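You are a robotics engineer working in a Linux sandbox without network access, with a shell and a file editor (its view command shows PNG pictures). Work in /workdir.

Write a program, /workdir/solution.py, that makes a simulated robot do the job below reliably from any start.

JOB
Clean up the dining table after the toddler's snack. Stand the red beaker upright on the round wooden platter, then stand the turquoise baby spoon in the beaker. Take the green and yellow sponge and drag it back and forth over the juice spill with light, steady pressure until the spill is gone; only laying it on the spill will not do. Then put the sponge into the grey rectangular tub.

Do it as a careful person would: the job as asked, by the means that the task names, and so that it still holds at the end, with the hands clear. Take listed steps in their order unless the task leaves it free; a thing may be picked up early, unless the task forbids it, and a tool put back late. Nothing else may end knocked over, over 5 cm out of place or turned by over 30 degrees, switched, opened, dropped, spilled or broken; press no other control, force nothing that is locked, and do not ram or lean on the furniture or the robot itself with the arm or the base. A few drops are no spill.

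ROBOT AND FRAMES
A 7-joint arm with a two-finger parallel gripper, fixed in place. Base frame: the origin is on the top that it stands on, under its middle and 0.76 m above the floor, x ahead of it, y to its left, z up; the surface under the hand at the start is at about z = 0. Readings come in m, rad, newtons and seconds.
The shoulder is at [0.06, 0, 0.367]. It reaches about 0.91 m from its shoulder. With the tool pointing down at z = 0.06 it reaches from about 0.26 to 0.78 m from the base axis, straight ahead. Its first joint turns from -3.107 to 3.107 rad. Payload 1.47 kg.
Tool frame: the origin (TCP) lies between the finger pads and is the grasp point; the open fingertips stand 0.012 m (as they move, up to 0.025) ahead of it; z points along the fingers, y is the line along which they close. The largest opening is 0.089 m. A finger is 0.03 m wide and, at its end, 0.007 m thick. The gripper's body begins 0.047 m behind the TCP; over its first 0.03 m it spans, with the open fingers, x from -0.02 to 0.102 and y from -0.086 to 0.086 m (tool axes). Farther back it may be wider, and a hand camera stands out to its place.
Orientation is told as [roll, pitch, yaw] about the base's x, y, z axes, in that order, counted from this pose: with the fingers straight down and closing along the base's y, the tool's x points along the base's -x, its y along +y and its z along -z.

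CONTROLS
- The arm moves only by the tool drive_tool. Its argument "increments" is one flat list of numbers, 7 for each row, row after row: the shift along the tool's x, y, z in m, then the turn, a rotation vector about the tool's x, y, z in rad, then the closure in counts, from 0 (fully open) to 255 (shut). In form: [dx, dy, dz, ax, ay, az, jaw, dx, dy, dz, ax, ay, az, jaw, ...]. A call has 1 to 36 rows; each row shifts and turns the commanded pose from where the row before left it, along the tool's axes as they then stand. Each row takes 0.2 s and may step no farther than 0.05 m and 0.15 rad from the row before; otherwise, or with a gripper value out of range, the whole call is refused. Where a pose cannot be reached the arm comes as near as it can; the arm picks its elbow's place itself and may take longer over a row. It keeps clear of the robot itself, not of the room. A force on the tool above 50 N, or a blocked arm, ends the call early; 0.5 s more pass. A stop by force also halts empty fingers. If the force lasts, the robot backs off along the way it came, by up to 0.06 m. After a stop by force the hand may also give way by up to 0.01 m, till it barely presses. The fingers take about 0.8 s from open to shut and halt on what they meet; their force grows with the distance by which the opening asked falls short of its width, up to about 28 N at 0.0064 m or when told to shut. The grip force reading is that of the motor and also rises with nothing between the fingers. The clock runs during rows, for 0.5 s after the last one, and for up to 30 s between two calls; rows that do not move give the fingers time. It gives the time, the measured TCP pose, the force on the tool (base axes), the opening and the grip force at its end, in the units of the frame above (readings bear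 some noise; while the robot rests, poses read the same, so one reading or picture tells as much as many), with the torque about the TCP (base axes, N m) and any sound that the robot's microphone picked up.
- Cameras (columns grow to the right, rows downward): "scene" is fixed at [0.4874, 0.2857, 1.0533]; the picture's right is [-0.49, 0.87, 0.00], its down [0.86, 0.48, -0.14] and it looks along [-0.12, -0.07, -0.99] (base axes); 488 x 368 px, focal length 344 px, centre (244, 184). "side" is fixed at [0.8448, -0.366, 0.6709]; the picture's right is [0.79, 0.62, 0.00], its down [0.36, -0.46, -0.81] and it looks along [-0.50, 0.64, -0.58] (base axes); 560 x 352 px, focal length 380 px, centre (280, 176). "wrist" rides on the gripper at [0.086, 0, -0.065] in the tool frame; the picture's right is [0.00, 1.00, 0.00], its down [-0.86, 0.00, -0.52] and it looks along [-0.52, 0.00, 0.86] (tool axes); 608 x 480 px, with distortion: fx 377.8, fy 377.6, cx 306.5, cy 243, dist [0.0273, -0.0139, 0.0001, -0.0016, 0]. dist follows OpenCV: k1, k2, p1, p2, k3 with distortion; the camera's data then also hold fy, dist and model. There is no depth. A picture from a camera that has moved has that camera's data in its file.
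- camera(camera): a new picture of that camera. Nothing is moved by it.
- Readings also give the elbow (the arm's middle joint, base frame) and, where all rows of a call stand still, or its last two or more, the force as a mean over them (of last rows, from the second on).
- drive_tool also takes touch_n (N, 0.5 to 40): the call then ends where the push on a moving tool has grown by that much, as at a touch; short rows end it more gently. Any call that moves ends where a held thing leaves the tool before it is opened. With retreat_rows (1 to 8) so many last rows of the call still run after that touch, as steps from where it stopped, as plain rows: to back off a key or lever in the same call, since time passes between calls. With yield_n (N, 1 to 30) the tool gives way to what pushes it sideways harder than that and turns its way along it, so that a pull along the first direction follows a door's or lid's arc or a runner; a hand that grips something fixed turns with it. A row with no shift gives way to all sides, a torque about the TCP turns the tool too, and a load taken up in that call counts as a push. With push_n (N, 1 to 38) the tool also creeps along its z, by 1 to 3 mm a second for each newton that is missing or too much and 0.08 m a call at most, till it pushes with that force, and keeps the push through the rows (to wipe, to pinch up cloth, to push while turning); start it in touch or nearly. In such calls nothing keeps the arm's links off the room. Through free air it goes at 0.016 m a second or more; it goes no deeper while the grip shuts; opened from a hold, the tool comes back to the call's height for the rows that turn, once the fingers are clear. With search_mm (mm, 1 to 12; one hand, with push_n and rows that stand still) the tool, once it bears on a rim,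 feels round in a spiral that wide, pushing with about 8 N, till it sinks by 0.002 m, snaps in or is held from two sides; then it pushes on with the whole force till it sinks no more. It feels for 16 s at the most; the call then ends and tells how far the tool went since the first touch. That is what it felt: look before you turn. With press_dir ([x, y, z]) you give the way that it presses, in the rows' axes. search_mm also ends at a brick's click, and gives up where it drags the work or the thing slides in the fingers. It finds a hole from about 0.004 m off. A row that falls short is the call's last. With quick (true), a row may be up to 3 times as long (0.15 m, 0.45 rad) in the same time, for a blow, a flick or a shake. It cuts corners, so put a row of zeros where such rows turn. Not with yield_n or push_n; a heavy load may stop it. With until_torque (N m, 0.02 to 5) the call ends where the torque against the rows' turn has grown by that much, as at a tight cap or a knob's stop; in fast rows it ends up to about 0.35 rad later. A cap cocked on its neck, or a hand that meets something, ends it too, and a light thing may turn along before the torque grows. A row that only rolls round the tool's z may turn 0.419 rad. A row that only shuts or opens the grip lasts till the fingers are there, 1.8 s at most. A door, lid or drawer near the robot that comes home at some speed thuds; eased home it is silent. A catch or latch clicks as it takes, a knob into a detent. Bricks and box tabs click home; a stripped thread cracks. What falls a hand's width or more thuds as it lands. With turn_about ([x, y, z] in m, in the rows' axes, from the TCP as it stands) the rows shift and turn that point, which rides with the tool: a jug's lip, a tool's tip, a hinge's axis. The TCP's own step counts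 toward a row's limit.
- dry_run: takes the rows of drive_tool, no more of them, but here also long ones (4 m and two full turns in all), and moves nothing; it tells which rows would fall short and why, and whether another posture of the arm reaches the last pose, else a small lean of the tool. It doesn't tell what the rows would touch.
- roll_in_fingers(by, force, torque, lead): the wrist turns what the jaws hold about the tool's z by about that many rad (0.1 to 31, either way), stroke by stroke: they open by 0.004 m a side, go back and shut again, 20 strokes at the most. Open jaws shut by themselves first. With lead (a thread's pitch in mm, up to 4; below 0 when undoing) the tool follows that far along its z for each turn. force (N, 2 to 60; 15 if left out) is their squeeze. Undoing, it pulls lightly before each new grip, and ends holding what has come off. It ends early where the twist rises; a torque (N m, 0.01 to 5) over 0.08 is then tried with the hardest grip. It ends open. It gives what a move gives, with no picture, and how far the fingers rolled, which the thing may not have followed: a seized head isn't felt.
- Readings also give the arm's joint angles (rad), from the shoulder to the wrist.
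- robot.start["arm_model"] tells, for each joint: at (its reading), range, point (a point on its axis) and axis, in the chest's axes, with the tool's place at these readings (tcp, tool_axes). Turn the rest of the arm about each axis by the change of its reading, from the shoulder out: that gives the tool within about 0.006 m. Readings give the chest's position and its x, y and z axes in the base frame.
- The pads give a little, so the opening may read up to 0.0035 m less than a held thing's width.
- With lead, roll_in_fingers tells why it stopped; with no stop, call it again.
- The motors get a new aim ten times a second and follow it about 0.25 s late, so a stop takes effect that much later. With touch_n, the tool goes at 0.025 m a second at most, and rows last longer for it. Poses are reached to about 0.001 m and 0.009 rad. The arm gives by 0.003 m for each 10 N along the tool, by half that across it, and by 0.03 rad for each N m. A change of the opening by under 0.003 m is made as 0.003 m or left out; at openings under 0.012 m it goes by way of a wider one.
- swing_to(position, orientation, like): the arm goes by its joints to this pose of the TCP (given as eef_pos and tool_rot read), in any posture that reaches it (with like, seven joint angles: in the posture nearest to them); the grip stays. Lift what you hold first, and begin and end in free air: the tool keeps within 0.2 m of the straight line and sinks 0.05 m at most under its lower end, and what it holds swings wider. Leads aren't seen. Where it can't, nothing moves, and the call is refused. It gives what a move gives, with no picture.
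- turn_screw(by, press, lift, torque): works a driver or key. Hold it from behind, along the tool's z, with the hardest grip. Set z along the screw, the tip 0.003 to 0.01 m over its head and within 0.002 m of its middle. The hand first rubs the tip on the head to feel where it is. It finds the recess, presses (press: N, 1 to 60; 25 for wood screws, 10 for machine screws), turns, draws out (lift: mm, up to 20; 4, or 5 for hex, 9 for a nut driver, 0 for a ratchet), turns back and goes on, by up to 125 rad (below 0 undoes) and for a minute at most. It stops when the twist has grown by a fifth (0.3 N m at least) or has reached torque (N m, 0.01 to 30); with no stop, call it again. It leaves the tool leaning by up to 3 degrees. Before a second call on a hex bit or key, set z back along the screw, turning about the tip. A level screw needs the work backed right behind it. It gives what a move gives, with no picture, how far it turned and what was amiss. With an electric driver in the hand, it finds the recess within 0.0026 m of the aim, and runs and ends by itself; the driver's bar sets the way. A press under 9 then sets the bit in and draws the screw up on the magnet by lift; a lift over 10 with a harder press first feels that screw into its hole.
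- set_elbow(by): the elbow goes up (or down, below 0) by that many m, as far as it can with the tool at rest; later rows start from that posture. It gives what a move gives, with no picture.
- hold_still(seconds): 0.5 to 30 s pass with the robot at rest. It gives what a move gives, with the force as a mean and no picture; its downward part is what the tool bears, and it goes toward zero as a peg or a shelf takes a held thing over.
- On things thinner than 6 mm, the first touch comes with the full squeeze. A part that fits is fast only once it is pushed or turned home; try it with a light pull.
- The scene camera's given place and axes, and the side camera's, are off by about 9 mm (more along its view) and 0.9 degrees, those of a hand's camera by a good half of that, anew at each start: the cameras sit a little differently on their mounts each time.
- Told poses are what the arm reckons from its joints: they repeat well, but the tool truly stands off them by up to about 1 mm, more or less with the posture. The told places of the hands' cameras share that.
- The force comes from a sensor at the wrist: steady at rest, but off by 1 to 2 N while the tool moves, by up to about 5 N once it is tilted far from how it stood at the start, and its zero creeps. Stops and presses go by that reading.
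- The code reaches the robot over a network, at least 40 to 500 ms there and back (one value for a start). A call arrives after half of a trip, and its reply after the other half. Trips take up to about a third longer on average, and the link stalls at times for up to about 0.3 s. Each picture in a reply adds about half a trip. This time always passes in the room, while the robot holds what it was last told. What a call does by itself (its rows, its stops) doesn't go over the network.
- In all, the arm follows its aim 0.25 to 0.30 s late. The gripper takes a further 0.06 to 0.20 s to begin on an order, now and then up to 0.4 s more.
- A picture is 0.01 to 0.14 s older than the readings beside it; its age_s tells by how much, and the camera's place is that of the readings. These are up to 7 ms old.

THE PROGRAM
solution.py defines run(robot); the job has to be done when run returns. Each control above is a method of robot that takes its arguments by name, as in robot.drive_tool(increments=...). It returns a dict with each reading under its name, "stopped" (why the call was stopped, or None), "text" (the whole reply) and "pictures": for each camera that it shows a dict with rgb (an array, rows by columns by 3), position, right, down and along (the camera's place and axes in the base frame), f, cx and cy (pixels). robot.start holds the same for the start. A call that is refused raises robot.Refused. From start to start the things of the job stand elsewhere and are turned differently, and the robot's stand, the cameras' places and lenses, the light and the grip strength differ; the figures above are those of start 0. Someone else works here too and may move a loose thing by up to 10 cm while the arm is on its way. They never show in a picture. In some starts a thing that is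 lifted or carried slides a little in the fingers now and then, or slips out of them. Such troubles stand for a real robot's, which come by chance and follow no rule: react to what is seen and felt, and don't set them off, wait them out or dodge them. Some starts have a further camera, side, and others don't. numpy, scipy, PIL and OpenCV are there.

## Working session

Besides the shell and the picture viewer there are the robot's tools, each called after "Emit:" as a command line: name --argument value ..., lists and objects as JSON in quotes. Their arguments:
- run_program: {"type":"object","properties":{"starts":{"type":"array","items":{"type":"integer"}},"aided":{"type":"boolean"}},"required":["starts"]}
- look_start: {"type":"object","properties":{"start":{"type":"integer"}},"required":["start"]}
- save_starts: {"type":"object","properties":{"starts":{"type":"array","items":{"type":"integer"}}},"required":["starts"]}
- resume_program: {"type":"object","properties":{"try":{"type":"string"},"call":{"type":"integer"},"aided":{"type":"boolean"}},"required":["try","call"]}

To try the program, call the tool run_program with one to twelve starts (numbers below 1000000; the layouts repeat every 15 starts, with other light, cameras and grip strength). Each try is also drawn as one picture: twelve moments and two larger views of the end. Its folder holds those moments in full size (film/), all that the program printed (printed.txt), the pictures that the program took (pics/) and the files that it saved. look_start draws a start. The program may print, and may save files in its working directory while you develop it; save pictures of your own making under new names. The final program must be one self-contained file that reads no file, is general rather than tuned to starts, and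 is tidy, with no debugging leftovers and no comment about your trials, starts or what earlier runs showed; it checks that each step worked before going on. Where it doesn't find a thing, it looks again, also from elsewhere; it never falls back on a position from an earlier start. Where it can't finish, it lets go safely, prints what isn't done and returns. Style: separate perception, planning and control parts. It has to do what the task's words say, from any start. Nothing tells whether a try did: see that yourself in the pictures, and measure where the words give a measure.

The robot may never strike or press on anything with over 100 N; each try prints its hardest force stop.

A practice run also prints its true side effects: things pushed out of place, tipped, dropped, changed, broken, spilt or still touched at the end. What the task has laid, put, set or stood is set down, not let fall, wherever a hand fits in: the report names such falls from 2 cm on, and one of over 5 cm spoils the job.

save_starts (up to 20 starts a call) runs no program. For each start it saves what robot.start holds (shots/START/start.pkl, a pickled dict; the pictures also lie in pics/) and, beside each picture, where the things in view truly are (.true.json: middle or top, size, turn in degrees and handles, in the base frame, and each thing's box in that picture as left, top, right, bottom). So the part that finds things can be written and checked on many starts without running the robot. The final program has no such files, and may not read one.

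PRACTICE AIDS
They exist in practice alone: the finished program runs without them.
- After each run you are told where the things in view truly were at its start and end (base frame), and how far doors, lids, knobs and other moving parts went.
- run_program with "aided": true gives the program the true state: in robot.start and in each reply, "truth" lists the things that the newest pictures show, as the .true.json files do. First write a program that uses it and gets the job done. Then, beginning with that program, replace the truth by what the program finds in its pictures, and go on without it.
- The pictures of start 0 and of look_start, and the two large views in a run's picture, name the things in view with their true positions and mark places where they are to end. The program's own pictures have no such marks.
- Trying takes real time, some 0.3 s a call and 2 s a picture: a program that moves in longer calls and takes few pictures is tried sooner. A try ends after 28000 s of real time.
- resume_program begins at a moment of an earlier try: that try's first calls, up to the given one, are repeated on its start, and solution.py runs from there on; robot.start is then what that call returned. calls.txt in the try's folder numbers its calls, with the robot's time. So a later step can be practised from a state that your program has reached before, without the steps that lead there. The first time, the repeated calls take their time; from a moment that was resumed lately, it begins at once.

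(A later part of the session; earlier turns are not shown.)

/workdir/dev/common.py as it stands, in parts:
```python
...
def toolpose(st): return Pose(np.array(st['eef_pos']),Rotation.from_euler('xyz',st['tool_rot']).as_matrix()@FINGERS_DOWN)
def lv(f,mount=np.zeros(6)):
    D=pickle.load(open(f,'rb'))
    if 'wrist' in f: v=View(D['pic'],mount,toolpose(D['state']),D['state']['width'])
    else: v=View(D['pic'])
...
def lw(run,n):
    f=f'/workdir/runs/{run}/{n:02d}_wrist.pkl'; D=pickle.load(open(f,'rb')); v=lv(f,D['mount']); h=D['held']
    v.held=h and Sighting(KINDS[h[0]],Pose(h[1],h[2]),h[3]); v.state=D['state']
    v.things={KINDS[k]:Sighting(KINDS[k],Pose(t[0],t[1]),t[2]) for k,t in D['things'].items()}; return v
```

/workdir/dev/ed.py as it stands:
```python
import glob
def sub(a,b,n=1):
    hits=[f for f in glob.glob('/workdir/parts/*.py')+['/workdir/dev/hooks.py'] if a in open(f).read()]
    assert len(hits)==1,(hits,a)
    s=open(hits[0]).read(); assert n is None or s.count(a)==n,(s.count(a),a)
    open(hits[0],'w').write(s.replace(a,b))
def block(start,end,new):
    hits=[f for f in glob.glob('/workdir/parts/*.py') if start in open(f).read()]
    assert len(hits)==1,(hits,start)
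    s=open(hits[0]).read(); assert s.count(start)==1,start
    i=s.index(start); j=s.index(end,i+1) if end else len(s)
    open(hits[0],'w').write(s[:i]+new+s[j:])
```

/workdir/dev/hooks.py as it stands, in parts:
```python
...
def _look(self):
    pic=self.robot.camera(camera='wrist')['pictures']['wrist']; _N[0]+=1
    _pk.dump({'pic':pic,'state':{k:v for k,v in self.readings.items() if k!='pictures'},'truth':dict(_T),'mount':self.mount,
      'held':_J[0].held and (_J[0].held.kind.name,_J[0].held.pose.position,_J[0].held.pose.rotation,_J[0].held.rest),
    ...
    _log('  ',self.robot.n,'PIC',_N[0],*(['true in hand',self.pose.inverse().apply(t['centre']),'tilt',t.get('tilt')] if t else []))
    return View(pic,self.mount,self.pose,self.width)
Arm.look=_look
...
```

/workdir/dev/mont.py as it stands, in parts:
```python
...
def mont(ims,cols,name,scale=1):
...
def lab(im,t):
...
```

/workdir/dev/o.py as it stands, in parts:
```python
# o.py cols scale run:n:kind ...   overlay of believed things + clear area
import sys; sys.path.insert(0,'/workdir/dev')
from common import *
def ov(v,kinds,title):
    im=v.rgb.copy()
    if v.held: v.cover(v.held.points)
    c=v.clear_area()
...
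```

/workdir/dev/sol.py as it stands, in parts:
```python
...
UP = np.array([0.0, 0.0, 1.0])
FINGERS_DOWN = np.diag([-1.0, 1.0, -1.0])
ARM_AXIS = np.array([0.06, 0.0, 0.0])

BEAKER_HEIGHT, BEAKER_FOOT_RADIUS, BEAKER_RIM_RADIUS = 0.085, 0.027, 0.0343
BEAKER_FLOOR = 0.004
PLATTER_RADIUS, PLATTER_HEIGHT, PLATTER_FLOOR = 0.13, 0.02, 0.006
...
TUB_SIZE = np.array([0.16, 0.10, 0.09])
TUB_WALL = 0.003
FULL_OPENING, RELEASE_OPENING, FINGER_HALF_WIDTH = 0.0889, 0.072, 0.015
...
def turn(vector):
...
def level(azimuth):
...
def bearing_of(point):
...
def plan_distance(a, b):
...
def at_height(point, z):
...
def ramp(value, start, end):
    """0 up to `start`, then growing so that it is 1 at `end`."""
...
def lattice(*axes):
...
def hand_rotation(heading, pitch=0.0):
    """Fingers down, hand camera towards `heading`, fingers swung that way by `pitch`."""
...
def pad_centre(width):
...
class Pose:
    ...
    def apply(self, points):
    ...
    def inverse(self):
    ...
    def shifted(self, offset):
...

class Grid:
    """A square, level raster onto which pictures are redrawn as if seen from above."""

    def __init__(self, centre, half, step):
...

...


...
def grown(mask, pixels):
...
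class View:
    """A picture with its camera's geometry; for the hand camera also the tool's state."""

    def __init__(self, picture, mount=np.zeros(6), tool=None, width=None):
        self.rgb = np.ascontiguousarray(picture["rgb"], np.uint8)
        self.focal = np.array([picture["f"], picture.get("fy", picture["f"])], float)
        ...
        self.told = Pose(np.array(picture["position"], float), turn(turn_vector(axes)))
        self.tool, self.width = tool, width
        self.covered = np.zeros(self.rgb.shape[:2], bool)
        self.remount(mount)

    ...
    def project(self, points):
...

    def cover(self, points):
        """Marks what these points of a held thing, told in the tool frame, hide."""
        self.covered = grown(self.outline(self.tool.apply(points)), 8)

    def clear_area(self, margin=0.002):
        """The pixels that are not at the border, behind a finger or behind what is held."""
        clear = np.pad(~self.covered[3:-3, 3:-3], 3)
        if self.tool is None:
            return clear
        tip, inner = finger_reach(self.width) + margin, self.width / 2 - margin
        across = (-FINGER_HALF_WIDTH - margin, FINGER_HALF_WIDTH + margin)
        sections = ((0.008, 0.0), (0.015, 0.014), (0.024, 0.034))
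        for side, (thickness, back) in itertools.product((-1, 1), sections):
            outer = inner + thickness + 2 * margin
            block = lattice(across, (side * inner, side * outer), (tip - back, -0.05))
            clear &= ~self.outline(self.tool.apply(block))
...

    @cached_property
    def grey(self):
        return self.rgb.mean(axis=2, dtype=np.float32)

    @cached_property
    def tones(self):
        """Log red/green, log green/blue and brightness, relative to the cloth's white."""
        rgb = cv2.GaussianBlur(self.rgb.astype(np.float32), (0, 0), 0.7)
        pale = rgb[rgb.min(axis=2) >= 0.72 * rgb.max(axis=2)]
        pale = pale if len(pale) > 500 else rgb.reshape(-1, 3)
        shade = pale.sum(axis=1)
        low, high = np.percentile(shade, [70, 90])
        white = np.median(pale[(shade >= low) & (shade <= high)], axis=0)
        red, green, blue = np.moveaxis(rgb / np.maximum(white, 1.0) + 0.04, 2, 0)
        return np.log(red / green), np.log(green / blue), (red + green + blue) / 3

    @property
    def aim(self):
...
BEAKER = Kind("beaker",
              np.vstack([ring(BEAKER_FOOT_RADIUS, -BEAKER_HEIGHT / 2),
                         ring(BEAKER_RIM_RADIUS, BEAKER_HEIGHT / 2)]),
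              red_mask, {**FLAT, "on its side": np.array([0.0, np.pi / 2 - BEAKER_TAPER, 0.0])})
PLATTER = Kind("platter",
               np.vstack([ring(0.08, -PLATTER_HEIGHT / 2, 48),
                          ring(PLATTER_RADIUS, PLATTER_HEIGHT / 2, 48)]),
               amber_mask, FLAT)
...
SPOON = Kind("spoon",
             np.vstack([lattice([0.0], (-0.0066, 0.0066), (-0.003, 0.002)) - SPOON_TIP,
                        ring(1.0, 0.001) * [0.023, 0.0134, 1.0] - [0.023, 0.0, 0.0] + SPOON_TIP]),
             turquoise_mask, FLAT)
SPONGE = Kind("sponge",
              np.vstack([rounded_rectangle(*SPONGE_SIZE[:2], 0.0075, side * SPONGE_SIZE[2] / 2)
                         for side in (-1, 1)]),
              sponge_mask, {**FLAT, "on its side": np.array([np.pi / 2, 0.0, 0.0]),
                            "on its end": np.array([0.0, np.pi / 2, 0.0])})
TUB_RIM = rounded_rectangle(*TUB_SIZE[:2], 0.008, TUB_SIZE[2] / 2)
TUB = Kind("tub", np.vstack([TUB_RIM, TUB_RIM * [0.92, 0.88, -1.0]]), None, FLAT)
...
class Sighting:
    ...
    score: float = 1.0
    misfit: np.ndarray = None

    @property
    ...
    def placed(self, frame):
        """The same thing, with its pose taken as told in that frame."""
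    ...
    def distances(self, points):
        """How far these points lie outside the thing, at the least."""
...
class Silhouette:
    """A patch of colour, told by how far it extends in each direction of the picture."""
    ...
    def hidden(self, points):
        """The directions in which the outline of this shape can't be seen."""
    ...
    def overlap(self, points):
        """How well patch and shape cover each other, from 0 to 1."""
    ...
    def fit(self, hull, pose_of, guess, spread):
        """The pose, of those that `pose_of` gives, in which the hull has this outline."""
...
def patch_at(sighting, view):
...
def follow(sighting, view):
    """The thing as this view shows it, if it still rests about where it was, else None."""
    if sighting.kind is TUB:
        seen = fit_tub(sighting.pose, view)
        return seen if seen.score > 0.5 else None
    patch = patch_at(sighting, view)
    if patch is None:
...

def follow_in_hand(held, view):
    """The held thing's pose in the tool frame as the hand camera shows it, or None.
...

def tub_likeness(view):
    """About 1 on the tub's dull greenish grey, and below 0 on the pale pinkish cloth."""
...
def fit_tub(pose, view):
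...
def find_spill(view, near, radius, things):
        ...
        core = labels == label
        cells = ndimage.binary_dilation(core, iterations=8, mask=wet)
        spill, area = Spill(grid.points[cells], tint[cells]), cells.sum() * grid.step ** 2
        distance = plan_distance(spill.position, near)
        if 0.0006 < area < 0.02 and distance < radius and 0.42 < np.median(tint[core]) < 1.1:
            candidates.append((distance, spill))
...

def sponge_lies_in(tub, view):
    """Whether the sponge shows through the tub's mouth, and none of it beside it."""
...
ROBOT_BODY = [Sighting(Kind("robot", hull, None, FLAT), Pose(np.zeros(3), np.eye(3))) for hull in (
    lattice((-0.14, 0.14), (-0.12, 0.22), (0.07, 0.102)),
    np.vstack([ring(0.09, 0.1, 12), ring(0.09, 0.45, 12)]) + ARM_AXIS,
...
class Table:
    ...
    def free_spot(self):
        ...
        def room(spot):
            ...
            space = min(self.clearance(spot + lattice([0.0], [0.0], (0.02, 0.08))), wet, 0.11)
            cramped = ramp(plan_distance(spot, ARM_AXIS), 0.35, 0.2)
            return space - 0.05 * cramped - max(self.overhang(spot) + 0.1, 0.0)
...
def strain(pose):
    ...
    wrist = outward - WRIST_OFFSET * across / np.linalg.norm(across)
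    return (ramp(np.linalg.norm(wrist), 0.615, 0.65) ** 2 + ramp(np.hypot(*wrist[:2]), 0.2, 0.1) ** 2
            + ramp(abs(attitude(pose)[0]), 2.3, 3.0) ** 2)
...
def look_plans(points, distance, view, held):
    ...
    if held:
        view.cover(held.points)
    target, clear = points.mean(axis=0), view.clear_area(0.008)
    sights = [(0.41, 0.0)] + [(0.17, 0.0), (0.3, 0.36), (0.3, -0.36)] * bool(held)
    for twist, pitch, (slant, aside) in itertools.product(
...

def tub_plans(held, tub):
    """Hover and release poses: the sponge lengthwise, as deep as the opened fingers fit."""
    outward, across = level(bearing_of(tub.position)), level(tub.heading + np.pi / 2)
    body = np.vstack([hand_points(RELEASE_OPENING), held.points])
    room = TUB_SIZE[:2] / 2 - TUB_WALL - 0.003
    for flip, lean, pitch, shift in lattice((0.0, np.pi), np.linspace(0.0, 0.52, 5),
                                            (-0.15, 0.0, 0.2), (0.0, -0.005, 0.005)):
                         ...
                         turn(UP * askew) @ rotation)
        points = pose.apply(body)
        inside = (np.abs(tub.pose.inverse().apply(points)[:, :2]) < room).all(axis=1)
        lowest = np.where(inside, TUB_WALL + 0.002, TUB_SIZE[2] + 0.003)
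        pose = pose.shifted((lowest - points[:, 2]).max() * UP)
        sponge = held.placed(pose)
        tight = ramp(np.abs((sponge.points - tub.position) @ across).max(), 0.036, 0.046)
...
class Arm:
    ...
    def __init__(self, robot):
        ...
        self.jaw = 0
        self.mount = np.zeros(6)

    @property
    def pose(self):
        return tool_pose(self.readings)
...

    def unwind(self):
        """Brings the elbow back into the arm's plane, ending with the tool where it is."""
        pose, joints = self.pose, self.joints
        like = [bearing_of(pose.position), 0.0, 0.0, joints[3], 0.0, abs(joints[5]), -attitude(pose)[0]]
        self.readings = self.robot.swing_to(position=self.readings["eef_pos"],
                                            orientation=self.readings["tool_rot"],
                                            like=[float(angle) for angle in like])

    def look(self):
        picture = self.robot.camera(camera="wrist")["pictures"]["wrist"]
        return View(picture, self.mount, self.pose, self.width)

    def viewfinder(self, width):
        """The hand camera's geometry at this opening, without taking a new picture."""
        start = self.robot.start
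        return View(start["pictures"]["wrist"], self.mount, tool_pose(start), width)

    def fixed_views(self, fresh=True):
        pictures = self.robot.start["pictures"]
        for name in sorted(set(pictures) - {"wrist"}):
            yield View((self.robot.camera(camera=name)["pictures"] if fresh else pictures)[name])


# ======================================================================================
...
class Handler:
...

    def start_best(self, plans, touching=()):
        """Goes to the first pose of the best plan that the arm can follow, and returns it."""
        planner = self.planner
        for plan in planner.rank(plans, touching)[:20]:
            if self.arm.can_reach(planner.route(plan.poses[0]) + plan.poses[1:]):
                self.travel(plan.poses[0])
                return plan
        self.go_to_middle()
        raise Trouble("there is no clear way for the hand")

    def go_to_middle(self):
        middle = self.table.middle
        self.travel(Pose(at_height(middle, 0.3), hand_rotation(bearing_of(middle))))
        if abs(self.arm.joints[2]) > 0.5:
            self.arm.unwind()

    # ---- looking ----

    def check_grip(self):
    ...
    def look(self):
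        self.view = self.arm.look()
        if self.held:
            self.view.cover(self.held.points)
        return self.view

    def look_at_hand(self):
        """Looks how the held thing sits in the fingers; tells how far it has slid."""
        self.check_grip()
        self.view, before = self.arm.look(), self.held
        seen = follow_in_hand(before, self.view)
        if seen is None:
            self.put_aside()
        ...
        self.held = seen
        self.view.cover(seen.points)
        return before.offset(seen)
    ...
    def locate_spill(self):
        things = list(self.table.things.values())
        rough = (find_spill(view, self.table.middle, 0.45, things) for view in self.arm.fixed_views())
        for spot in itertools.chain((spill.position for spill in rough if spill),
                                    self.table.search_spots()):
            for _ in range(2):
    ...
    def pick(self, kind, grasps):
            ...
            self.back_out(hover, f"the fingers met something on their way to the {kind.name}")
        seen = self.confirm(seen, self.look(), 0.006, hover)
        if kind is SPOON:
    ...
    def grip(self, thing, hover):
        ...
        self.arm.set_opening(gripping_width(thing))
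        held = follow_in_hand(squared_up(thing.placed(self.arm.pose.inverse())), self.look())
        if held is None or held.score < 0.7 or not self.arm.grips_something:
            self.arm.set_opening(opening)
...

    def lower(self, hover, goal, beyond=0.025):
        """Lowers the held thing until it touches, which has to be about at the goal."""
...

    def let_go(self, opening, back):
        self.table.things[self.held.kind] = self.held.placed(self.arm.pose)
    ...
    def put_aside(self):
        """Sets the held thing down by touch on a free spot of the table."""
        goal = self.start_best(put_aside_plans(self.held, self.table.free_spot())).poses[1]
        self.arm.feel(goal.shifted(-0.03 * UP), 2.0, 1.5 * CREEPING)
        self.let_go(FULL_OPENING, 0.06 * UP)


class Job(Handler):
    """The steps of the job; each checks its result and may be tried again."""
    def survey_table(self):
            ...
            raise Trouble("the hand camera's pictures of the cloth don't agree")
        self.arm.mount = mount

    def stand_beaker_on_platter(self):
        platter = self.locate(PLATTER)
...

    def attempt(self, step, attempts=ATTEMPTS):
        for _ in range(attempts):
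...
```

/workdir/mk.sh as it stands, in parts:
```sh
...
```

View /workdir/view/a.png

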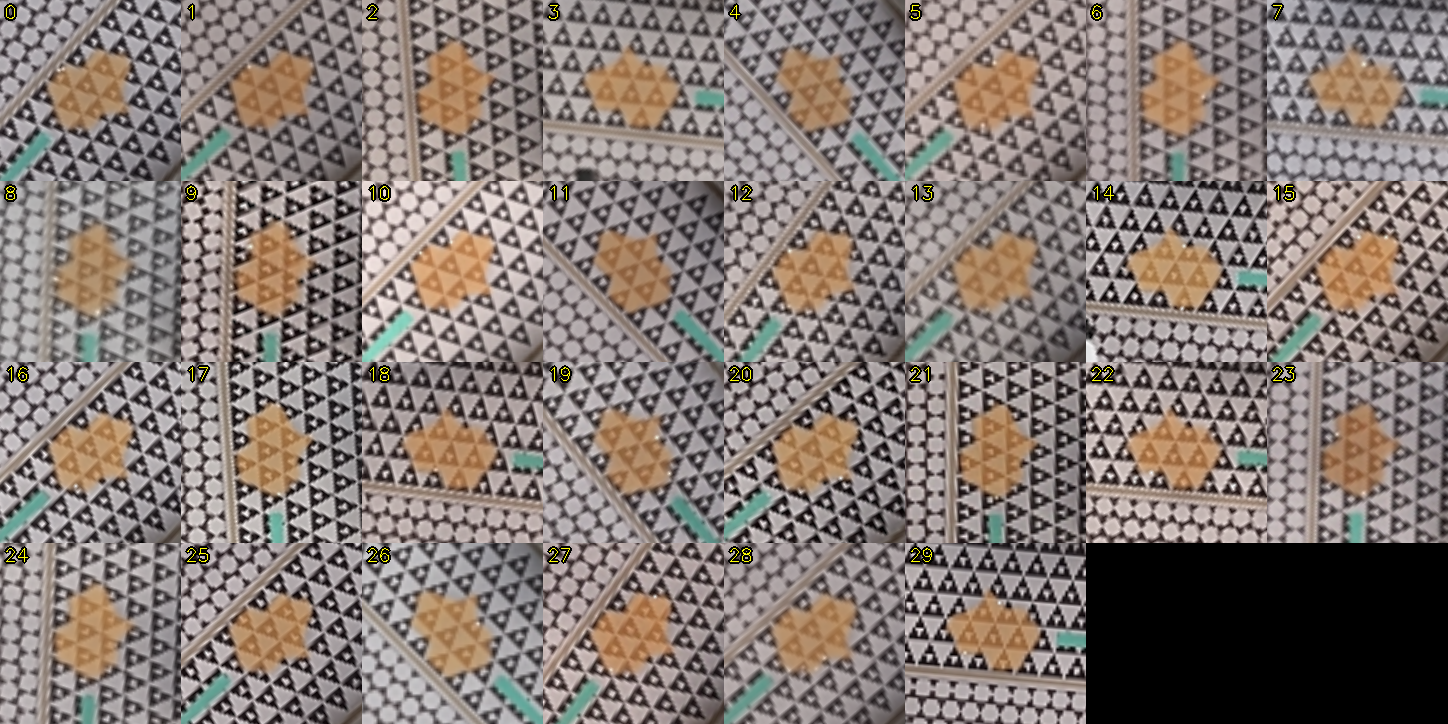

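```bash
cd /workdir/dev && cat > /tmp/e1.py <<'E'
import sys; sys.path.insert(0,'/workdir/dev')
from ed import *
sub('''ARM_AXIS = np.array([0.06, 0.0, 0.0])
''','''ARM_AXIS = np.array([0.06, 0.0, 0.0])
PLATE_X, PLATE_Y, PLATE_Z = (-0.14, 0.14), (-0.12, 0.22), (0.07, 0.102)  # the robot's base plate
''')
sub('''    lattice((-0.14, 0.14), (-0.12, 0.22), (0.07, 0.102)),''','''    lattice(PLATE_X, PLATE_Y, PLATE_Z),''')
sub('''class Grid:
''','''PLATE_TOP = lattice(np.linspace(*PLATE_X, 57), np.linspace(*PLATE_Y, 69), PLATE_Z[1:])


class Grid:
''')
sub('''    def __init__(self, picture, mount=np.zeros(6), tool=None, width=None):
''','''    def __init__(self, picture, mount=np.zeros(6), white=None, tool=None, width=None):
''')
sub('''        self.tool, self.width = tool, width
''','''        self.white, self.tool, self.width = white, tool, width
''')
block('''    def cover(self, points):''','''        clear = np.pad''','''    def cover(self, points):
        """Marks the pixels that a convex shape with these points hides."""
        local = self.pose.inverse().apply(points)
        in_sight = np.abs(local[:, :2]).max(axis=1) < 1.5 * local[:, 2]
        if in_sight.any():
            self.covered |= grown(self.outline(points[in_sight]), 8)

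    def shows(self, points):
        """Whether enough of the place of this shape is in sight to judge it."""
        outline = self.outline(points)
        return (outline & self.clear_area()).sum() > 0.35 * outline.sum()

    def clear_area(self, margin=0.002):
        """The pixels that are not at the border, behind a finger or otherwise covered."""
''')
block('''    @cached_property
    def tones(self):''','''        return np.log(red / green)''','''    @cached_property
    def smooth(self):
        return cv2.GaussianBlur(self.rgb.astype(np.float32), (0, 0), 0.7)

    def cloth_white(self):
        pale = self.smooth[self.smooth.min(axis=2) >= 0.72 * self.smooth.max(axis=2)]
        pale = pale if len(pale) > 500 else self.smooth.reshape(-1, 3)
        shade = pale.sum(axis=1)
        low, high = np.percentile(shade, [70, 90])
        return np.median(pale[(shade >= low) & (shade <= high)], axis=0)

    @cached_property
    def tones(self):
        """Log red/green, log green/blue and brightness, relative to the cloth's white."""
        white = self.cloth_white() if self.white is None else self.white
        red, green, blue = np.moveaxis(self.smooth / np.maximum(white, 1.0) + 0.04, 2, 0)
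''')
sub('''    misfit: np.ndarray = None
''','''    misfit: np.ndarray | float = 0.0
''')
sub('''    """The thing as this view shows it, if it still rests about where it was, else None."""
    if sighting.kind is TUB:
        seen = fit_tub(sighting.pose, view)
        return seen if seen.score > 0.5 else None
''','''    """The thing as this view shows it; None if it is seen not to rest about where it was."""
    if not view.shows(sighting.points):
        return sighting
''')
block('''def follow_in_hand(held, view):''','''def tub_likeness''','''def follow_in_hand(held, view, may_have_slid):
    """The held thing, in the tool frame, as the hand camera shows it; None if it sits badly.

    Only a change of the outline since the last look counts, so that a squeezed or
    imperfectly known shape isn't taken for a slide.
    """
    expected = held.placed(view.tool)
    if not view.shows(expected.points):
        return held
    patch = patch_at(expected, view)
    if patch is None:
        return None
    pads, pose = Pose(pad_centre(view.width), np.eye(3)), expected.pose

    def slid(values):
        slide = Pose(np.array([values[0], 0.0, values[1]]), turn([0.0, values[2], 0.0]))
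        return view.tool @ pads @ slide @ pads.inverse() @ held.pose

    if may_have_slid:
        mended = Silhouette(view, patch.pixels, held.misfit)
        pose, _ = mended.fit(held.kind.hull, slid, np.zeros(3), [0.004, 0.004, 0.1])
    points = pose.apply(held.kind.hull)
    seen = replace(held, pose=view.tool.inverse() @ pose, score=patch.overlap(points),
                   misfit=patch.misfit(points, patch.hidden(points)))
    return seen if seen.score > 0.5 and seen.distances(pads.position) < 0.02 else None


''')
sub('''        cells = ndimage.binary_dilation(core, iterations=8, mask=wet)
''','''        strength = np.median(tint[core])
        cells = ndimage.binary_dilation(core, iterations=8, mask=wet) & (tint > 0.65 * strength)
''')
sub('''0.42 < np.median(tint[core]) < 1.1''','''0.42 < strength < 1.1''')
sub('''def sponge_lies_in(tub, view):''','''def looks_into(tub, view):
    """Whether the place of the tub's mouth shows plain walls and not the cloth's pattern."""
    shade = cv2.GaussianBlur(np.log(view.grey + 10), (0, 0), 1.2)
    mouth = view.outline(tub.pose.apply(TUB_RIM * [0.9, 0.86, 1.0])) & view.clear_area()
    return bool(np.sum(np.hypot(*np.gradient(shade))[mouth] > 0.06) <= 0.3 * mouth.sum())


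def sponge_lies_in(tub, view):''')
# planning
sub('''ramp(np.hypot(*wrist[:2]), 0.2, 0.1) ** 2''','''ramp(np.hypot(*wrist[:2]), 0.28, 0.1) ** 2''')
sub('''ramp(plan_distance(spot, ARM_AXIS), 0.35, 0.2)''','''ramp(plan_distance(spot, ARM_AXIS), 0.42, 0.2)''')
sub('''        view.cover(held.points)
    target''','''        view.cover(held.placed(view.tool).points)
    target''')
sub('''    sights = [(0.41, 0.0)] + [(0.17, 0.0), (0.3, 0.36), (0.3, -0.36)] * bool(held)''','''    sights = [(0.41, 0.0)] + [(0.3, 0.36), (0.3, -0.36)] * bool(held)''')
block('''def tub_plans(held, tub):''','''    for flip, lean''','''def tub_plans(held, tub):
    """Hover and release poses: the sponge lengthwise, the opened fingers just over the rim."""
    outward, across = level(bearing_of(tub.position)), level(tub.heading + np.pi / 2)
''')
block('''        points = pose.apply(body)
        inside''','''        sponge = held.placed(pose)''','''        pose = pose.shifted(UP * max(
            TUB_SIZE[2] + 0.003 - pose.apply(hand_points(RELEASE_OPENING))[:, 2].min(),
            TUB_WALL + 0.002 - held.placed(pose).floor))
''')
# control
sub('''        self.mount = np.zeros(6)

    @property
    def pose''','''        self.mount, self.white = np.zeros(6), None

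    @property
    def pose''')
block('''    def unwind(self):''','''    def fixed_views''','''    def unwind(self):
        """Brings the elbow back up into the arm's plane, ending with the tool where it is."""
        if abs(self.joints[2]) > 0.5:
            self.readings = self.robot.set_elbow(by=0.2)
        pose, joints = self.pose, self.joints
        if abs(joints[2]) > 0.5 or abs(joints[4]) > 1.0:
            like = [bearing_of(pose.position), 0, 0, joints[3], 0, abs(joints[5]), -attitude(pose)[0]]
            self.readings = self.robot.swing_to(position=self.readings["eef_pos"],
                                                orientation=self.readings["tool_rot"],
                                                like=[float(angle) for angle in like])

    def look(self):
        picture = self.robot.camera(camera="wrist")["pictures"]["wrist"]
        view = View(picture, self.mount, self.white, self.pose, self.width)
        view.cover(PLATE_TOP)
        return view

    def viewfinder(self, width):
        """The hand camera's geometry at this opening, without taking a new picture."""
        start = self.robot.start
        return View(start["pictures"]["wrist"], self.mount, self.white, tool_pose(start), width)

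''')
# job
block('''    def start_best(self, plans, touching=()):''','''    # ---- looking''','''    def start_best(self, plans, touching=()):
        """Goes to the first pose of the best plan that the arm can follow, and returns it."""
        plans = list(plans)
        for _ in range(2):
            planner = self.planner
            for plan in planner.rank(plans, touching)[:16]:
                if self.arm.can_reach(planner.route(plan.poses[0]) + plan.poses[1:]):
                    self.travel(plan.poses[0])
                    return plan
            self.go_to_middle()
        raise Trouble("there is no clear way for the hand")

    def go_to_middle(self):
        middle = self.table.middle
        self.travel(Pose(at_height(middle, 0.3), hand_rotation(bearing_of(middle))))
        self.arm.unwind()

''')
sub('''            self.view.cover(self.held.points)
''','''            self.view.cover(self.held.placed(self.view.tool).points)
''')
sub('''        """Looks how the held thing sits in the fingers; tells how far it has slid."""
''','''        """Looks how the held thing sits in the fingers; tells how far it has slid.

        The beaker hangs upright by its rim however it slides, and is set down by touch.
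        """
''')
sub('''follow_in_hand(before, self.view)''','''follow_in_hand(before, self.view, may_have_slid=before.kind is not BEAKER)''')
sub('''        self.view.cover(seen.points)''','''        self.view.cover(seen.placed(self.view.tool).points)''')
sub('''        rough = (find_spill(view, self.table.middle, 0.45, things) for view in self.arm.fixed_views())
''','''        rough = (find_spill(view, self.table.middle, 0.45, things)
                 for fresh in (False, True) for view in self.arm.fixed_views(fresh))
''')
sub('''        if self.held:
            return
        if abs(self.arm.joints[2])''','''        if self.held and self.held.kind is kind:
            return
        self.put_aside()
        if abs(self.arm.joints[2])''')
sub('''self.confirm(seen, self.look(), 0.006, hover)''','''self.confirm(seen, self.look(), 0.01, hover)''')
sub('''        held = follow_in_hand(squared_up(thing.placed(self.arm.pose.inverse())), self.look())
''','''        held = squared_up(thing.placed(self.arm.pose.inverse()))
        held = follow_in_hand(held, self.look(), may_have_slid=False)
''')
block('''    def lower(self, hover, goal''','''    def let_go''','''    def lower(self, hover, goal, slack=0.025):
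        """Lowers the held thing until it touches, which has to be about at the goal."""
        if self.arm.feel(goal.shifted(slack * UP)) > 0.006:
            self.check_grip()
            self.back_out(hover, f"the {self.held.kind.name} met something on its way down")
        self.touch_down(goal, slack)

    def touch_down(self, goal, slack):
        """Creeps down to a touch; an early one is felt for twice, as it may be mere noise."""
        for _ in range(2):
            gap = self.arm.feel(goal.shifted(-slack * UP), 2.0, CREEPING)
            self.check_grip()
            if gap < slack + 0.005:
                return

''')
block('''        """Sets the held thing down by touch on a free spot''','''        self.let_go(FULL_OPENING, 0.06 * UP)


class Job''','''        """Sets what the hand holds, if anything, down on a free spot of the table."""
        if self.held is None:
            return
        goal = self.start_best(put_aside_plans(self.held, self.table.free_spot())).poses[1]
        self.touch_down(goal, 0.03)
''')
sub('''        self.arm.mount = mount
''','''        self.arm.mount = mount
        self.arm.white = np.median([view.cloth_white() for view in looks], axis=0)
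''')
block('''    def stand_beaker_on_platter(self):''','''    def attempt(self''','''    def stands_on_platter(self, beaker):
        platter = self.table.things[PLATTER]
        return beaker.rest == "flat" and plan_distance(beaker.position, platter.position) < 0.05

    def stand_beaker_on_platter(self):
        platter = self.locate(PLATTER)
        self.pick(BEAKER, beaker_grasps)
        spot = at_height(platter.position, PLATTER_FLOOR)
        hover, goal = self.carry(lambda held: set_down_plans(held, spot, "flat"), (PLATTER,))
        self.confirm(platter, self.view, 0.02)
        self.lower(hover, goal)
        self.let_go(FULL_OPENING, 0.06 * UP)
        beaker = self.locate(BEAKER)
        self.confirm(platter, self.view, 0.02)
        if not self.stands_on_platter(beaker):
            raise Trouble("the beaker doesn't stand in the middle of the platter")

    def spoon_is_in_beaker(self):
        spoon, platter = self.table.things.get(SPOON), self.table.things[PLATTER]
        return (spoon is not None and plan_distance(spoon.position, platter.position) < 0.15
                and spoon_stands_in(self.locate(BEAKER), self.view))

    def stand_spoon_in_beaker(self):
        beaker = self.table.things.get(BEAKER)
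        if beaker is None or not self.stands_on_platter(beaker):
            self.put_aside()
            self.stand_beaker_on_platter()
        if self.spoon_is_in_beaker():
            return
        self.pick(SPOON, spoon_grasps)
        beaker = self.locate(BEAKER)
        if not self.stands_on_platter(beaker):
            raise Trouble("the beaker no longer stands in the middle of the platter")
        hover, goal = self.carry(lambda held: spoon_insertions(held, beaker), (BEAKER, PLATTER))
        self.lower(hover, goal, 0.012)
        self.confirm(beaker, self.look(), 0.015, hover)
        self.let_go(0.04, -0.07 * self.arm.pose.rotation[:, 2])
        if not self.spoon_is_in_beaker():
            raise Trouble("the spoon doesn't stand in the beaker")

    def wet_spots(self):
        """The spots of the spill that are still wet, seen with an empty hand."""
        spill = self.table.spill
        self.put_aside()
        for distance in (0.26, 0.36):
            spots = left_of_spill(spill, self.look_at(spill.spots[::7], distance))
            if spots is not None:
                return spots
        raise Trouble("the place of the spill can't be seen whole")

    def wipe_up_spill(self):
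        if self.table.spill is None:
            self.locate(TUB)
            self.table.spill = self.locate_spill()
        spots = self.table.spill.spots
        for _ in range(3):
            self.pick(SPONGE, lambda sponge: sponge_grasps(sponge, *MIDDLE_GRIP))
            hover, *strokes = self.carry(lambda held: wiping_plans(held, spots))
            self.lower(hover, strokes[0])
            self.arm.wipe(strokes, WIPING_FORCE)
            self.move([self.arm.pose.shifted(LOADED_CRUISE * UP)])
            self.look_at_hand()
            spots = self.wet_spots()
            if len(spots) < 4:
                return
        raise Trouble("some juice is left")

    def put_sponge_in_tub(self):
        """Takes the sponge anew by its end, so that it reaches down to where no hand fits."""
        self.put_aside()
        tub = self.locate(TUB)
        if sponge_lies_in(tub, self.view):
            return
        self.pick(SPONGE, lambda sponge: sponge_grasps(sponge, *END_GRIP))
        hover, goal = self.carry(lambda held: tub_plans(held, tub), (TUB,))
        gap = self.arm.feel(goal, 2.0)
        self.check_grip()
        if gap > 0.012:
            self.back_out(hover, "the sponge met something on its way into the tub")
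        if not looks_into(tub, self.look()):
            self.back_out(hover, "the tub is not where it was")
        self.let_go(RELEASE_OPENING, 0.07 * UP)
        if not sponge_lies_in(self.locate(TUB), self.view):
            raise Trouble("the sponge doesn't lie in the tub")

    def withdraw_hand(self):
        self.put_aside()
        self.go_to_middle()

''')
sub('''    return View(pic,self.mount,self.pose,self.width)''','''    v=View(pic,self.mount,self.white,self.pose,self.width); v.cover(PLATE_TOP); return v''')
sub("""'mount':self.mount,""","""'mount':self.mount,'white':self.white,""")
E
python /tmp/e1.py && cd /workdir && python - <<'E'
s=open('dev/common.py').read()
s=s.replace("v=View(D['pic'],mount,toolpose(D['state']),D['state']['width'])","v=View(D['pic'],mount,D.get('white'),toolpose(D['state']),D['state']['width']); v.cover(PLATE_TOP)")
s=s.replace("    v.held=h and","    if v.white is None and n>5: v.white=np.median([lv(f[:-12]+'%02d_wrist.pkl'%i).cloth_white() for i in (1,3,5)],axis=0)\n    v.held=h and")
open('dev/common.py','w').write(s)
s=open('dev/o.py').read().replace("v.cover(v.held.points)","v.cover(v.held.placed(v.tool).points)"); open('dev/o.py','w').write(s)
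E
./mk.sh; python --version; python dev/o.py 3 0.5 013.6:25:sponge 013.6:26:sponge 013.6:27:sponge 013.11:29:sponge 013.0:26:sponge 013.0:27:sponge 013.5:26:sponge 013.9:26:sponge 013.10:27:sponge
```

```text
Python 3.13.15
```

View /workdir/view/a.png

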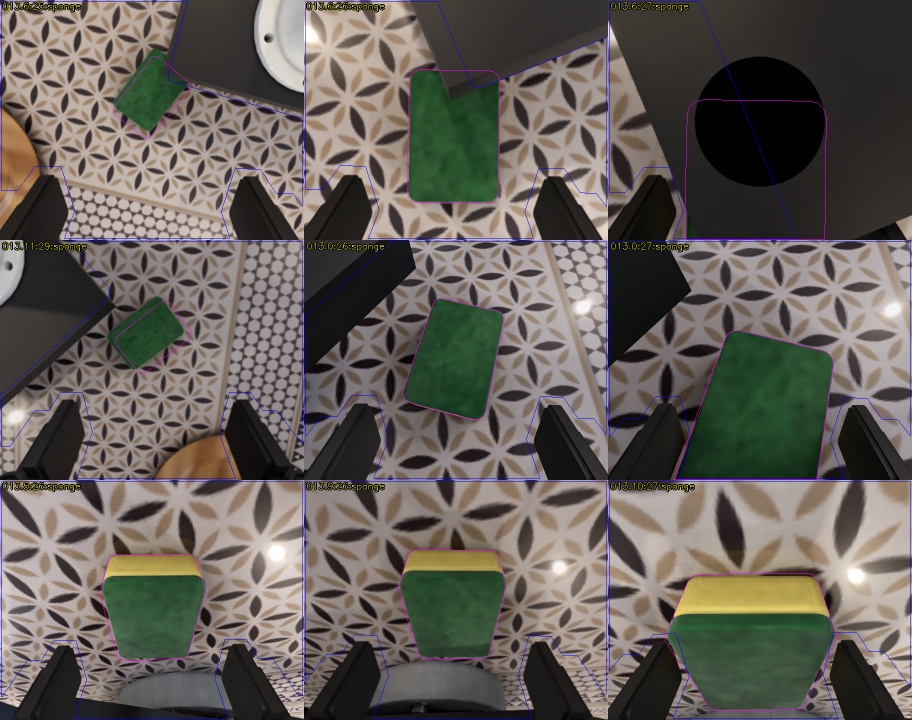

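```bash
cd /workdir && cat > /tmp/t3.py <<'E'
import sys; sys.path.insert(0,'dev')
from common import *
np.set_printoptions(precision=4)
ims=[]
for r,n in (('013_start6',25),('013_start6',26),('013_start11',29),('013_start0',25),('013_start0',26),('013_start0',27)):
    v=lw(r,n); im=np.clip(v.rgb.astype(float)**0.6*10,0,255).astype(np.uint8)
    C=lattice(PLATE_X,PLATE_Y,PLATE_Z)
    for a,b in itertools.combinations(C,2):
        if (a!=b).sum()==1:
            P=np.linspace(a,b,60); l=v.pose.inverse().apply(P); P=P[np.abs(l[:,:2]).max(1)<l[:,2]]
            for p in v.project(P): cv2.circle(im,tuple(np.round(p).astype(int)),1,(255,0,0),-1)
    print(r,n,v.pose.position); ims.append(lab(im,r[9:]+':%d'%n))
mont(ims,3,'a',0.85)
E
python /tmp/t3.py
```

```text
013_start6 25 [ 0.1622 -0.135   0.2853]
013_start6 26 [ 0.1504 -0.1324  0.1665]
013_start11 29 [ 0.1486 -0.1816  0.3008]
013_start0 25 [0.1749 0.2074 0.2908]
013_start0 26 [0.223  0.1507 0.1774]
013_start0 27 [0.1911 0.1936 0.1338]
```

View /workdir/view/a.png

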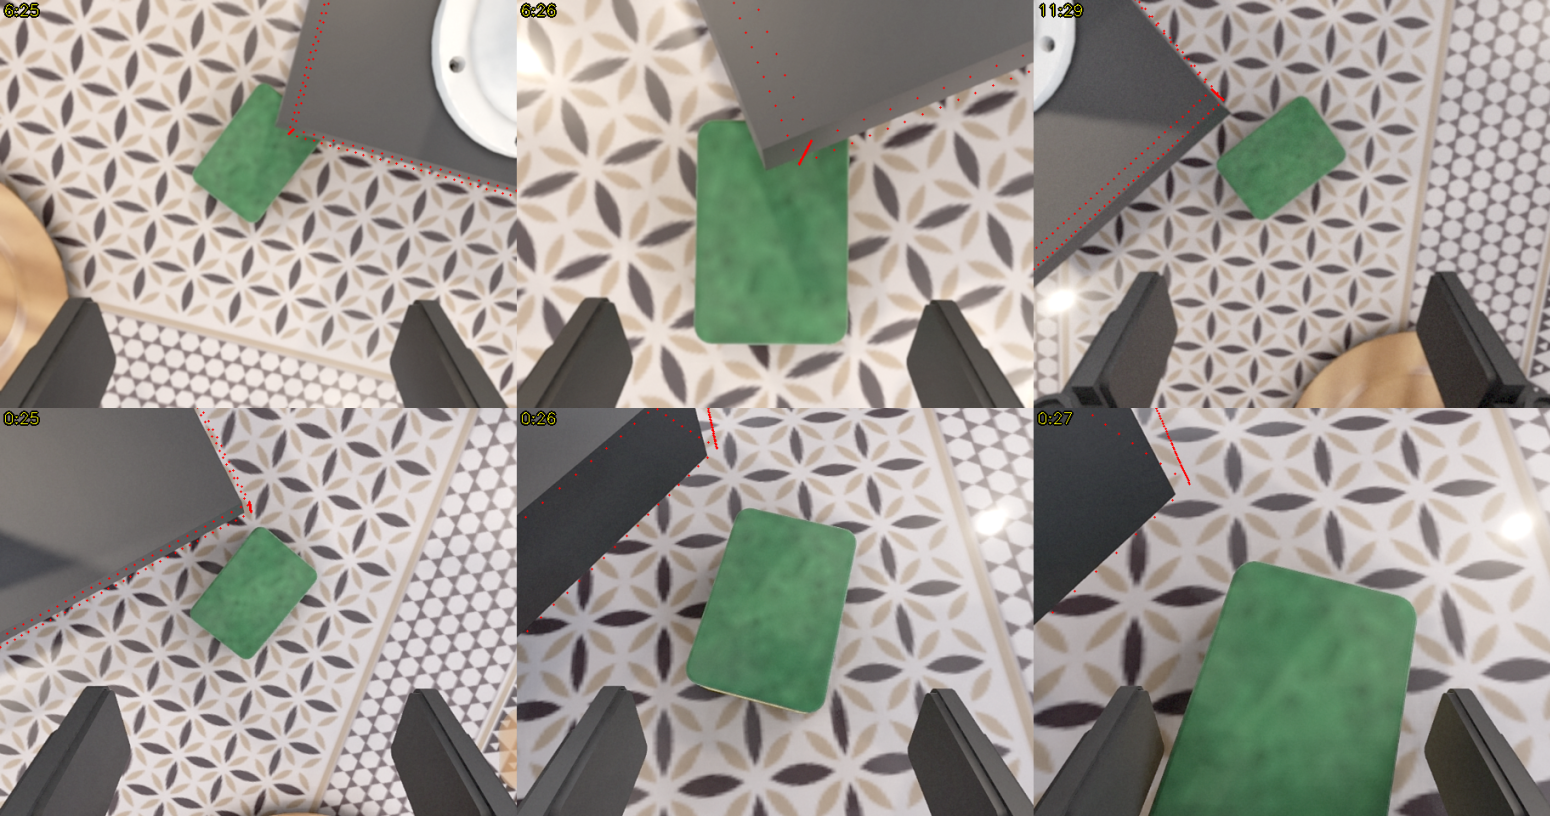

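```bash
cd /workdir/dev && python - <<'E'
from ed import *
sub("(-0.14, 0.14), (-0.12, 0.22), (0.07, 0.102)  # the robot's base plate","(-0.14, 0.14), (-0.129, 0.216), (0.07, 0.101)  # the robot's base")
sub("PLATE_TOP = lattice(np.linspace(*PLATE_X, 57), np.linspace(*PLATE_Y, 69), PLATE_Z[1:])","PLATE_POINTS = lattice(np.linspace(*PLATE_X, 57), np.linspace(*PLATE_Y, 69), PLATE_Z)")
sub("view.cover(PLATE_TOP)","view.cover(PLATE_POINTS)")
sub("v.cover(PLATE_TOP)","v.cover(PLATE_POINTS)")
E
sed -i 's/PLATE_TOP/PLATE_POINTS/' common.py; cd ..; cat dev/t_plan.py; python dev/t_plan.py
```

```text
from t_scene import *
np.set_printoptions(precision=2)
def d(ps,k=1):
    if not ps: return 'NONE'
    p=ps[0]; a=attitude(p.poses[0]); return 'c%.2f tw%4.1f l%-13s z%.3f'%(p.cost,a[0],a[1][:2].round(2),p.poses[k].position[2])
for i in range(15):
    v=shot(i,'scene'); T=Table()
    for k in (PLATTER,BEAKER,SPOON,SPONGE,TUB):
        s=find(k,v,T.floor_at)[0]; s.pose.position[:2]=v.T[TN[k.name]]['centre'][:2]; T.note(s)
    T.spill=find_spill(v,T.middle,.45,[T.things[PLATTER]])
    home=Pose(at_height(T.middle,.3),hand_rotation(bearing_of(T.middle)))
    P=lambda w,h=None:Planner(T,home,0,w,h)
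    b=T.things[BEAKER]; b.pose.position=T.things[PLATTER].position+UP*.0385
    s=T.things.pop(SPOON); ps=P(.034).rank(spoon_grasps(s)); h=squared_up(s.placed(ps[0].poses[1].inverse()))
    pi=P(.012,h).rank(spoon_insertions(h,b),(BEAKER,PLATTER))
    s=T.things.pop(SPONGE); pg=P(.089).rank(sponge_grasps(s,0,.25)); h=squared_up(s.placed(pg[0].poses[1].inverse()))
    pw=P(.047,h).rank(wiping_plans(h,T.spill.spots))
    f=T.free_spot(); pd=P(.047,h).rank(put_aside_plans(h,f)); s=h.placed(pd[0].poses[1])
    p2=P(.089).rank(sponge_grasps(s,-.028,.85)); h2=squared_up(s.placed(p2[0].poses[1].inverse()))
    pt=P(.047,h2).rank(tub_plans(h2,T.things[TUB]),(TUB,)); e=h2.placed(pt[0].poses[1])
    print(i,'spoon c%.2f'%ps[0].cost,'ins c%.2f'%pi[0].cost,'| sponge',d(pg),(h.position*100)[::2],'| wipe c%.2f'%pw[0].cost,'regrasp c%.2f'%p2[0].cost,'| tub',d(pt),'low %.3f mid %.3f'%(e.floor,e.position[2]))
0 spoon c0.04 ins c0.03 | sponge c1.32 tw 1.5 l[ 0.85 -0.04] z0.031 [-0.42  1.83] | wipe c0.14 regrasp c0.19 | tub c1.21 tw 1.5 l[0. 0.]       z0.111 low 0.026 mid 0.072
1 spoon c0.04 ins c0.03 | sponge c0.80 tw 0.1 l[-0.02  0.25] z0.031 [0.01 1.51] | wipe c0.14 regrasp c0.14 | tub c1.13 tw 1.5 l[0. 0.]       z0.111 low 0.026 mid 0.072
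2 spoon c0.03 ins c0.02 | sponge c0.20 tw 0.8 l[ 0.19 -0.17] z0.031 [-0.01  1.51] | wipe c0.15 regrasp c0.12 | tub c1.54 tw 1.2 l[ 0.01 -0.26] z0.122 low 0.037 mid 0.086
3 spoon c0.03 ins c0.01 | sponge c0.31 tw-0.1 l[0. 0.]       z0.028 [0.   1.16] | wipe c0.58 regrasp c0.17 | tub c1.30 tw-2.0 l[ 0.14 -0.19] z0.119 low 0.026 mid 0.078
4 spoon c0.03 ins c0.02 | sponge c0.19 tw 1.7 l[0.25 0.02]   z0.031 [-0.01  1.51] | wipe c0.16 regrasp c0.18 | tub c1.62 tw 1.3 l[ 0.21 -0.31] z0.124 low 0.047 mid 0.092
5 spoon c0.04 ins c0.03 | sponge c0.54 tw-0.4 l[0.09 0.23]   z0.031 [0.01 1.51] | wipe c0.19 regrasp c0.09 | tub c1.17 tw 1.4 l[0. 0.]       z0.111 low 0.026 mid 0.072
6 spoon c0.05 ins c0.04 | sponge c0.62 tw-2.7 l[-0.24  0.49] z0.032 [-0.19  1.77] | wipe c0.19 regrasp c0.08 | tub c1.13 tw-1.5 l[0. 0.]       z0.111 low 0.026 mid 0.072
7 spoon c0.03 ins c0.02 | sponge c0.20 tw-2.3 l[-0.19  0.16] z0.031 [-0.01  1.51] | wipe c0.14 regrasp c0.18 | tub c1.77 tw 1.3 l[ 0.02 -0.39] z0.127 low 0.043 mid 0.093
8 spoon c0.02 ins c0.01 | sponge c0.15 tw-0.4 l[-0.09 -0.23] z0.031 [-0.01  1.51] | wipe c0.15 regrasp c0.14 | tub c1.22 tw 1.1 l[ 0.18 -0.09] z0.114 low 0.037 mid 0.078
9 spoon c0.04 ins c0.04 | sponge c0.75 tw 0.2 l[-0.05  0.25] z0.031 [0.01 1.51] | wipe c0.37 regrasp c0.10 | tub c1.13 tw 1.6 l[0. 0.]       z0.111 low 0.026 mid 0.072
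10 spoon c0.04 ins c0.03 | sponge c0.54 tw-0.2 l[0.04 0.25]   z0.031 [0.01 1.51] | wipe c0.19 regrasp c0.29 | tub c1.29 tw 1.5 l[ 0.   -0.13] z0.117 low 0.029 mid 0.078
11 spoon c0.05 ins c0.04 | sponge c0.69 tw-2.2 l[-0.43  0.34] z0.032 [1.   2.51] | wipe c0.12 regrasp c0.09 | tub c1.13 tw-1.5 l[0. 0.]       z0.111 low 0.026 mid 0.072
12 spoon c0.04 ins c0.03 | sponge c0.48 tw-2.6 l[-0.3   0.46] z0.032 [-0.19  1.77] | wipe c0.10 regrasp c0.30 | tub c1.24 tw-1.7 l[ 0.15 -0.02] z0.113 low 0.035 mid 0.078
13 spoon c0.04 ins c0.03 | sponge c0.34 tw-0.4 l[0.09 0.23]   z0.031 [0.01 1.51] | wipe c0.13 regrasp c0.34 | tub c1.29 tw 1.5 l[ 0.   -0.13] z0.117 low 0.030 mid 0.078
14 spoon c0.03 ins c0.01 | sponge c0.32 tw 1.3 l[ 0.24 -0.08] z0.031 [-0.01  1.51] | wipe c0.10 regrasp c0.19 | tub c1.22 tw 1.2 l[ 0.18 -0.08] z0.114 low 0.037 mid 0.078
```

```bash
cd /workdir && ./mk.sh
```

```text
(no output)
```

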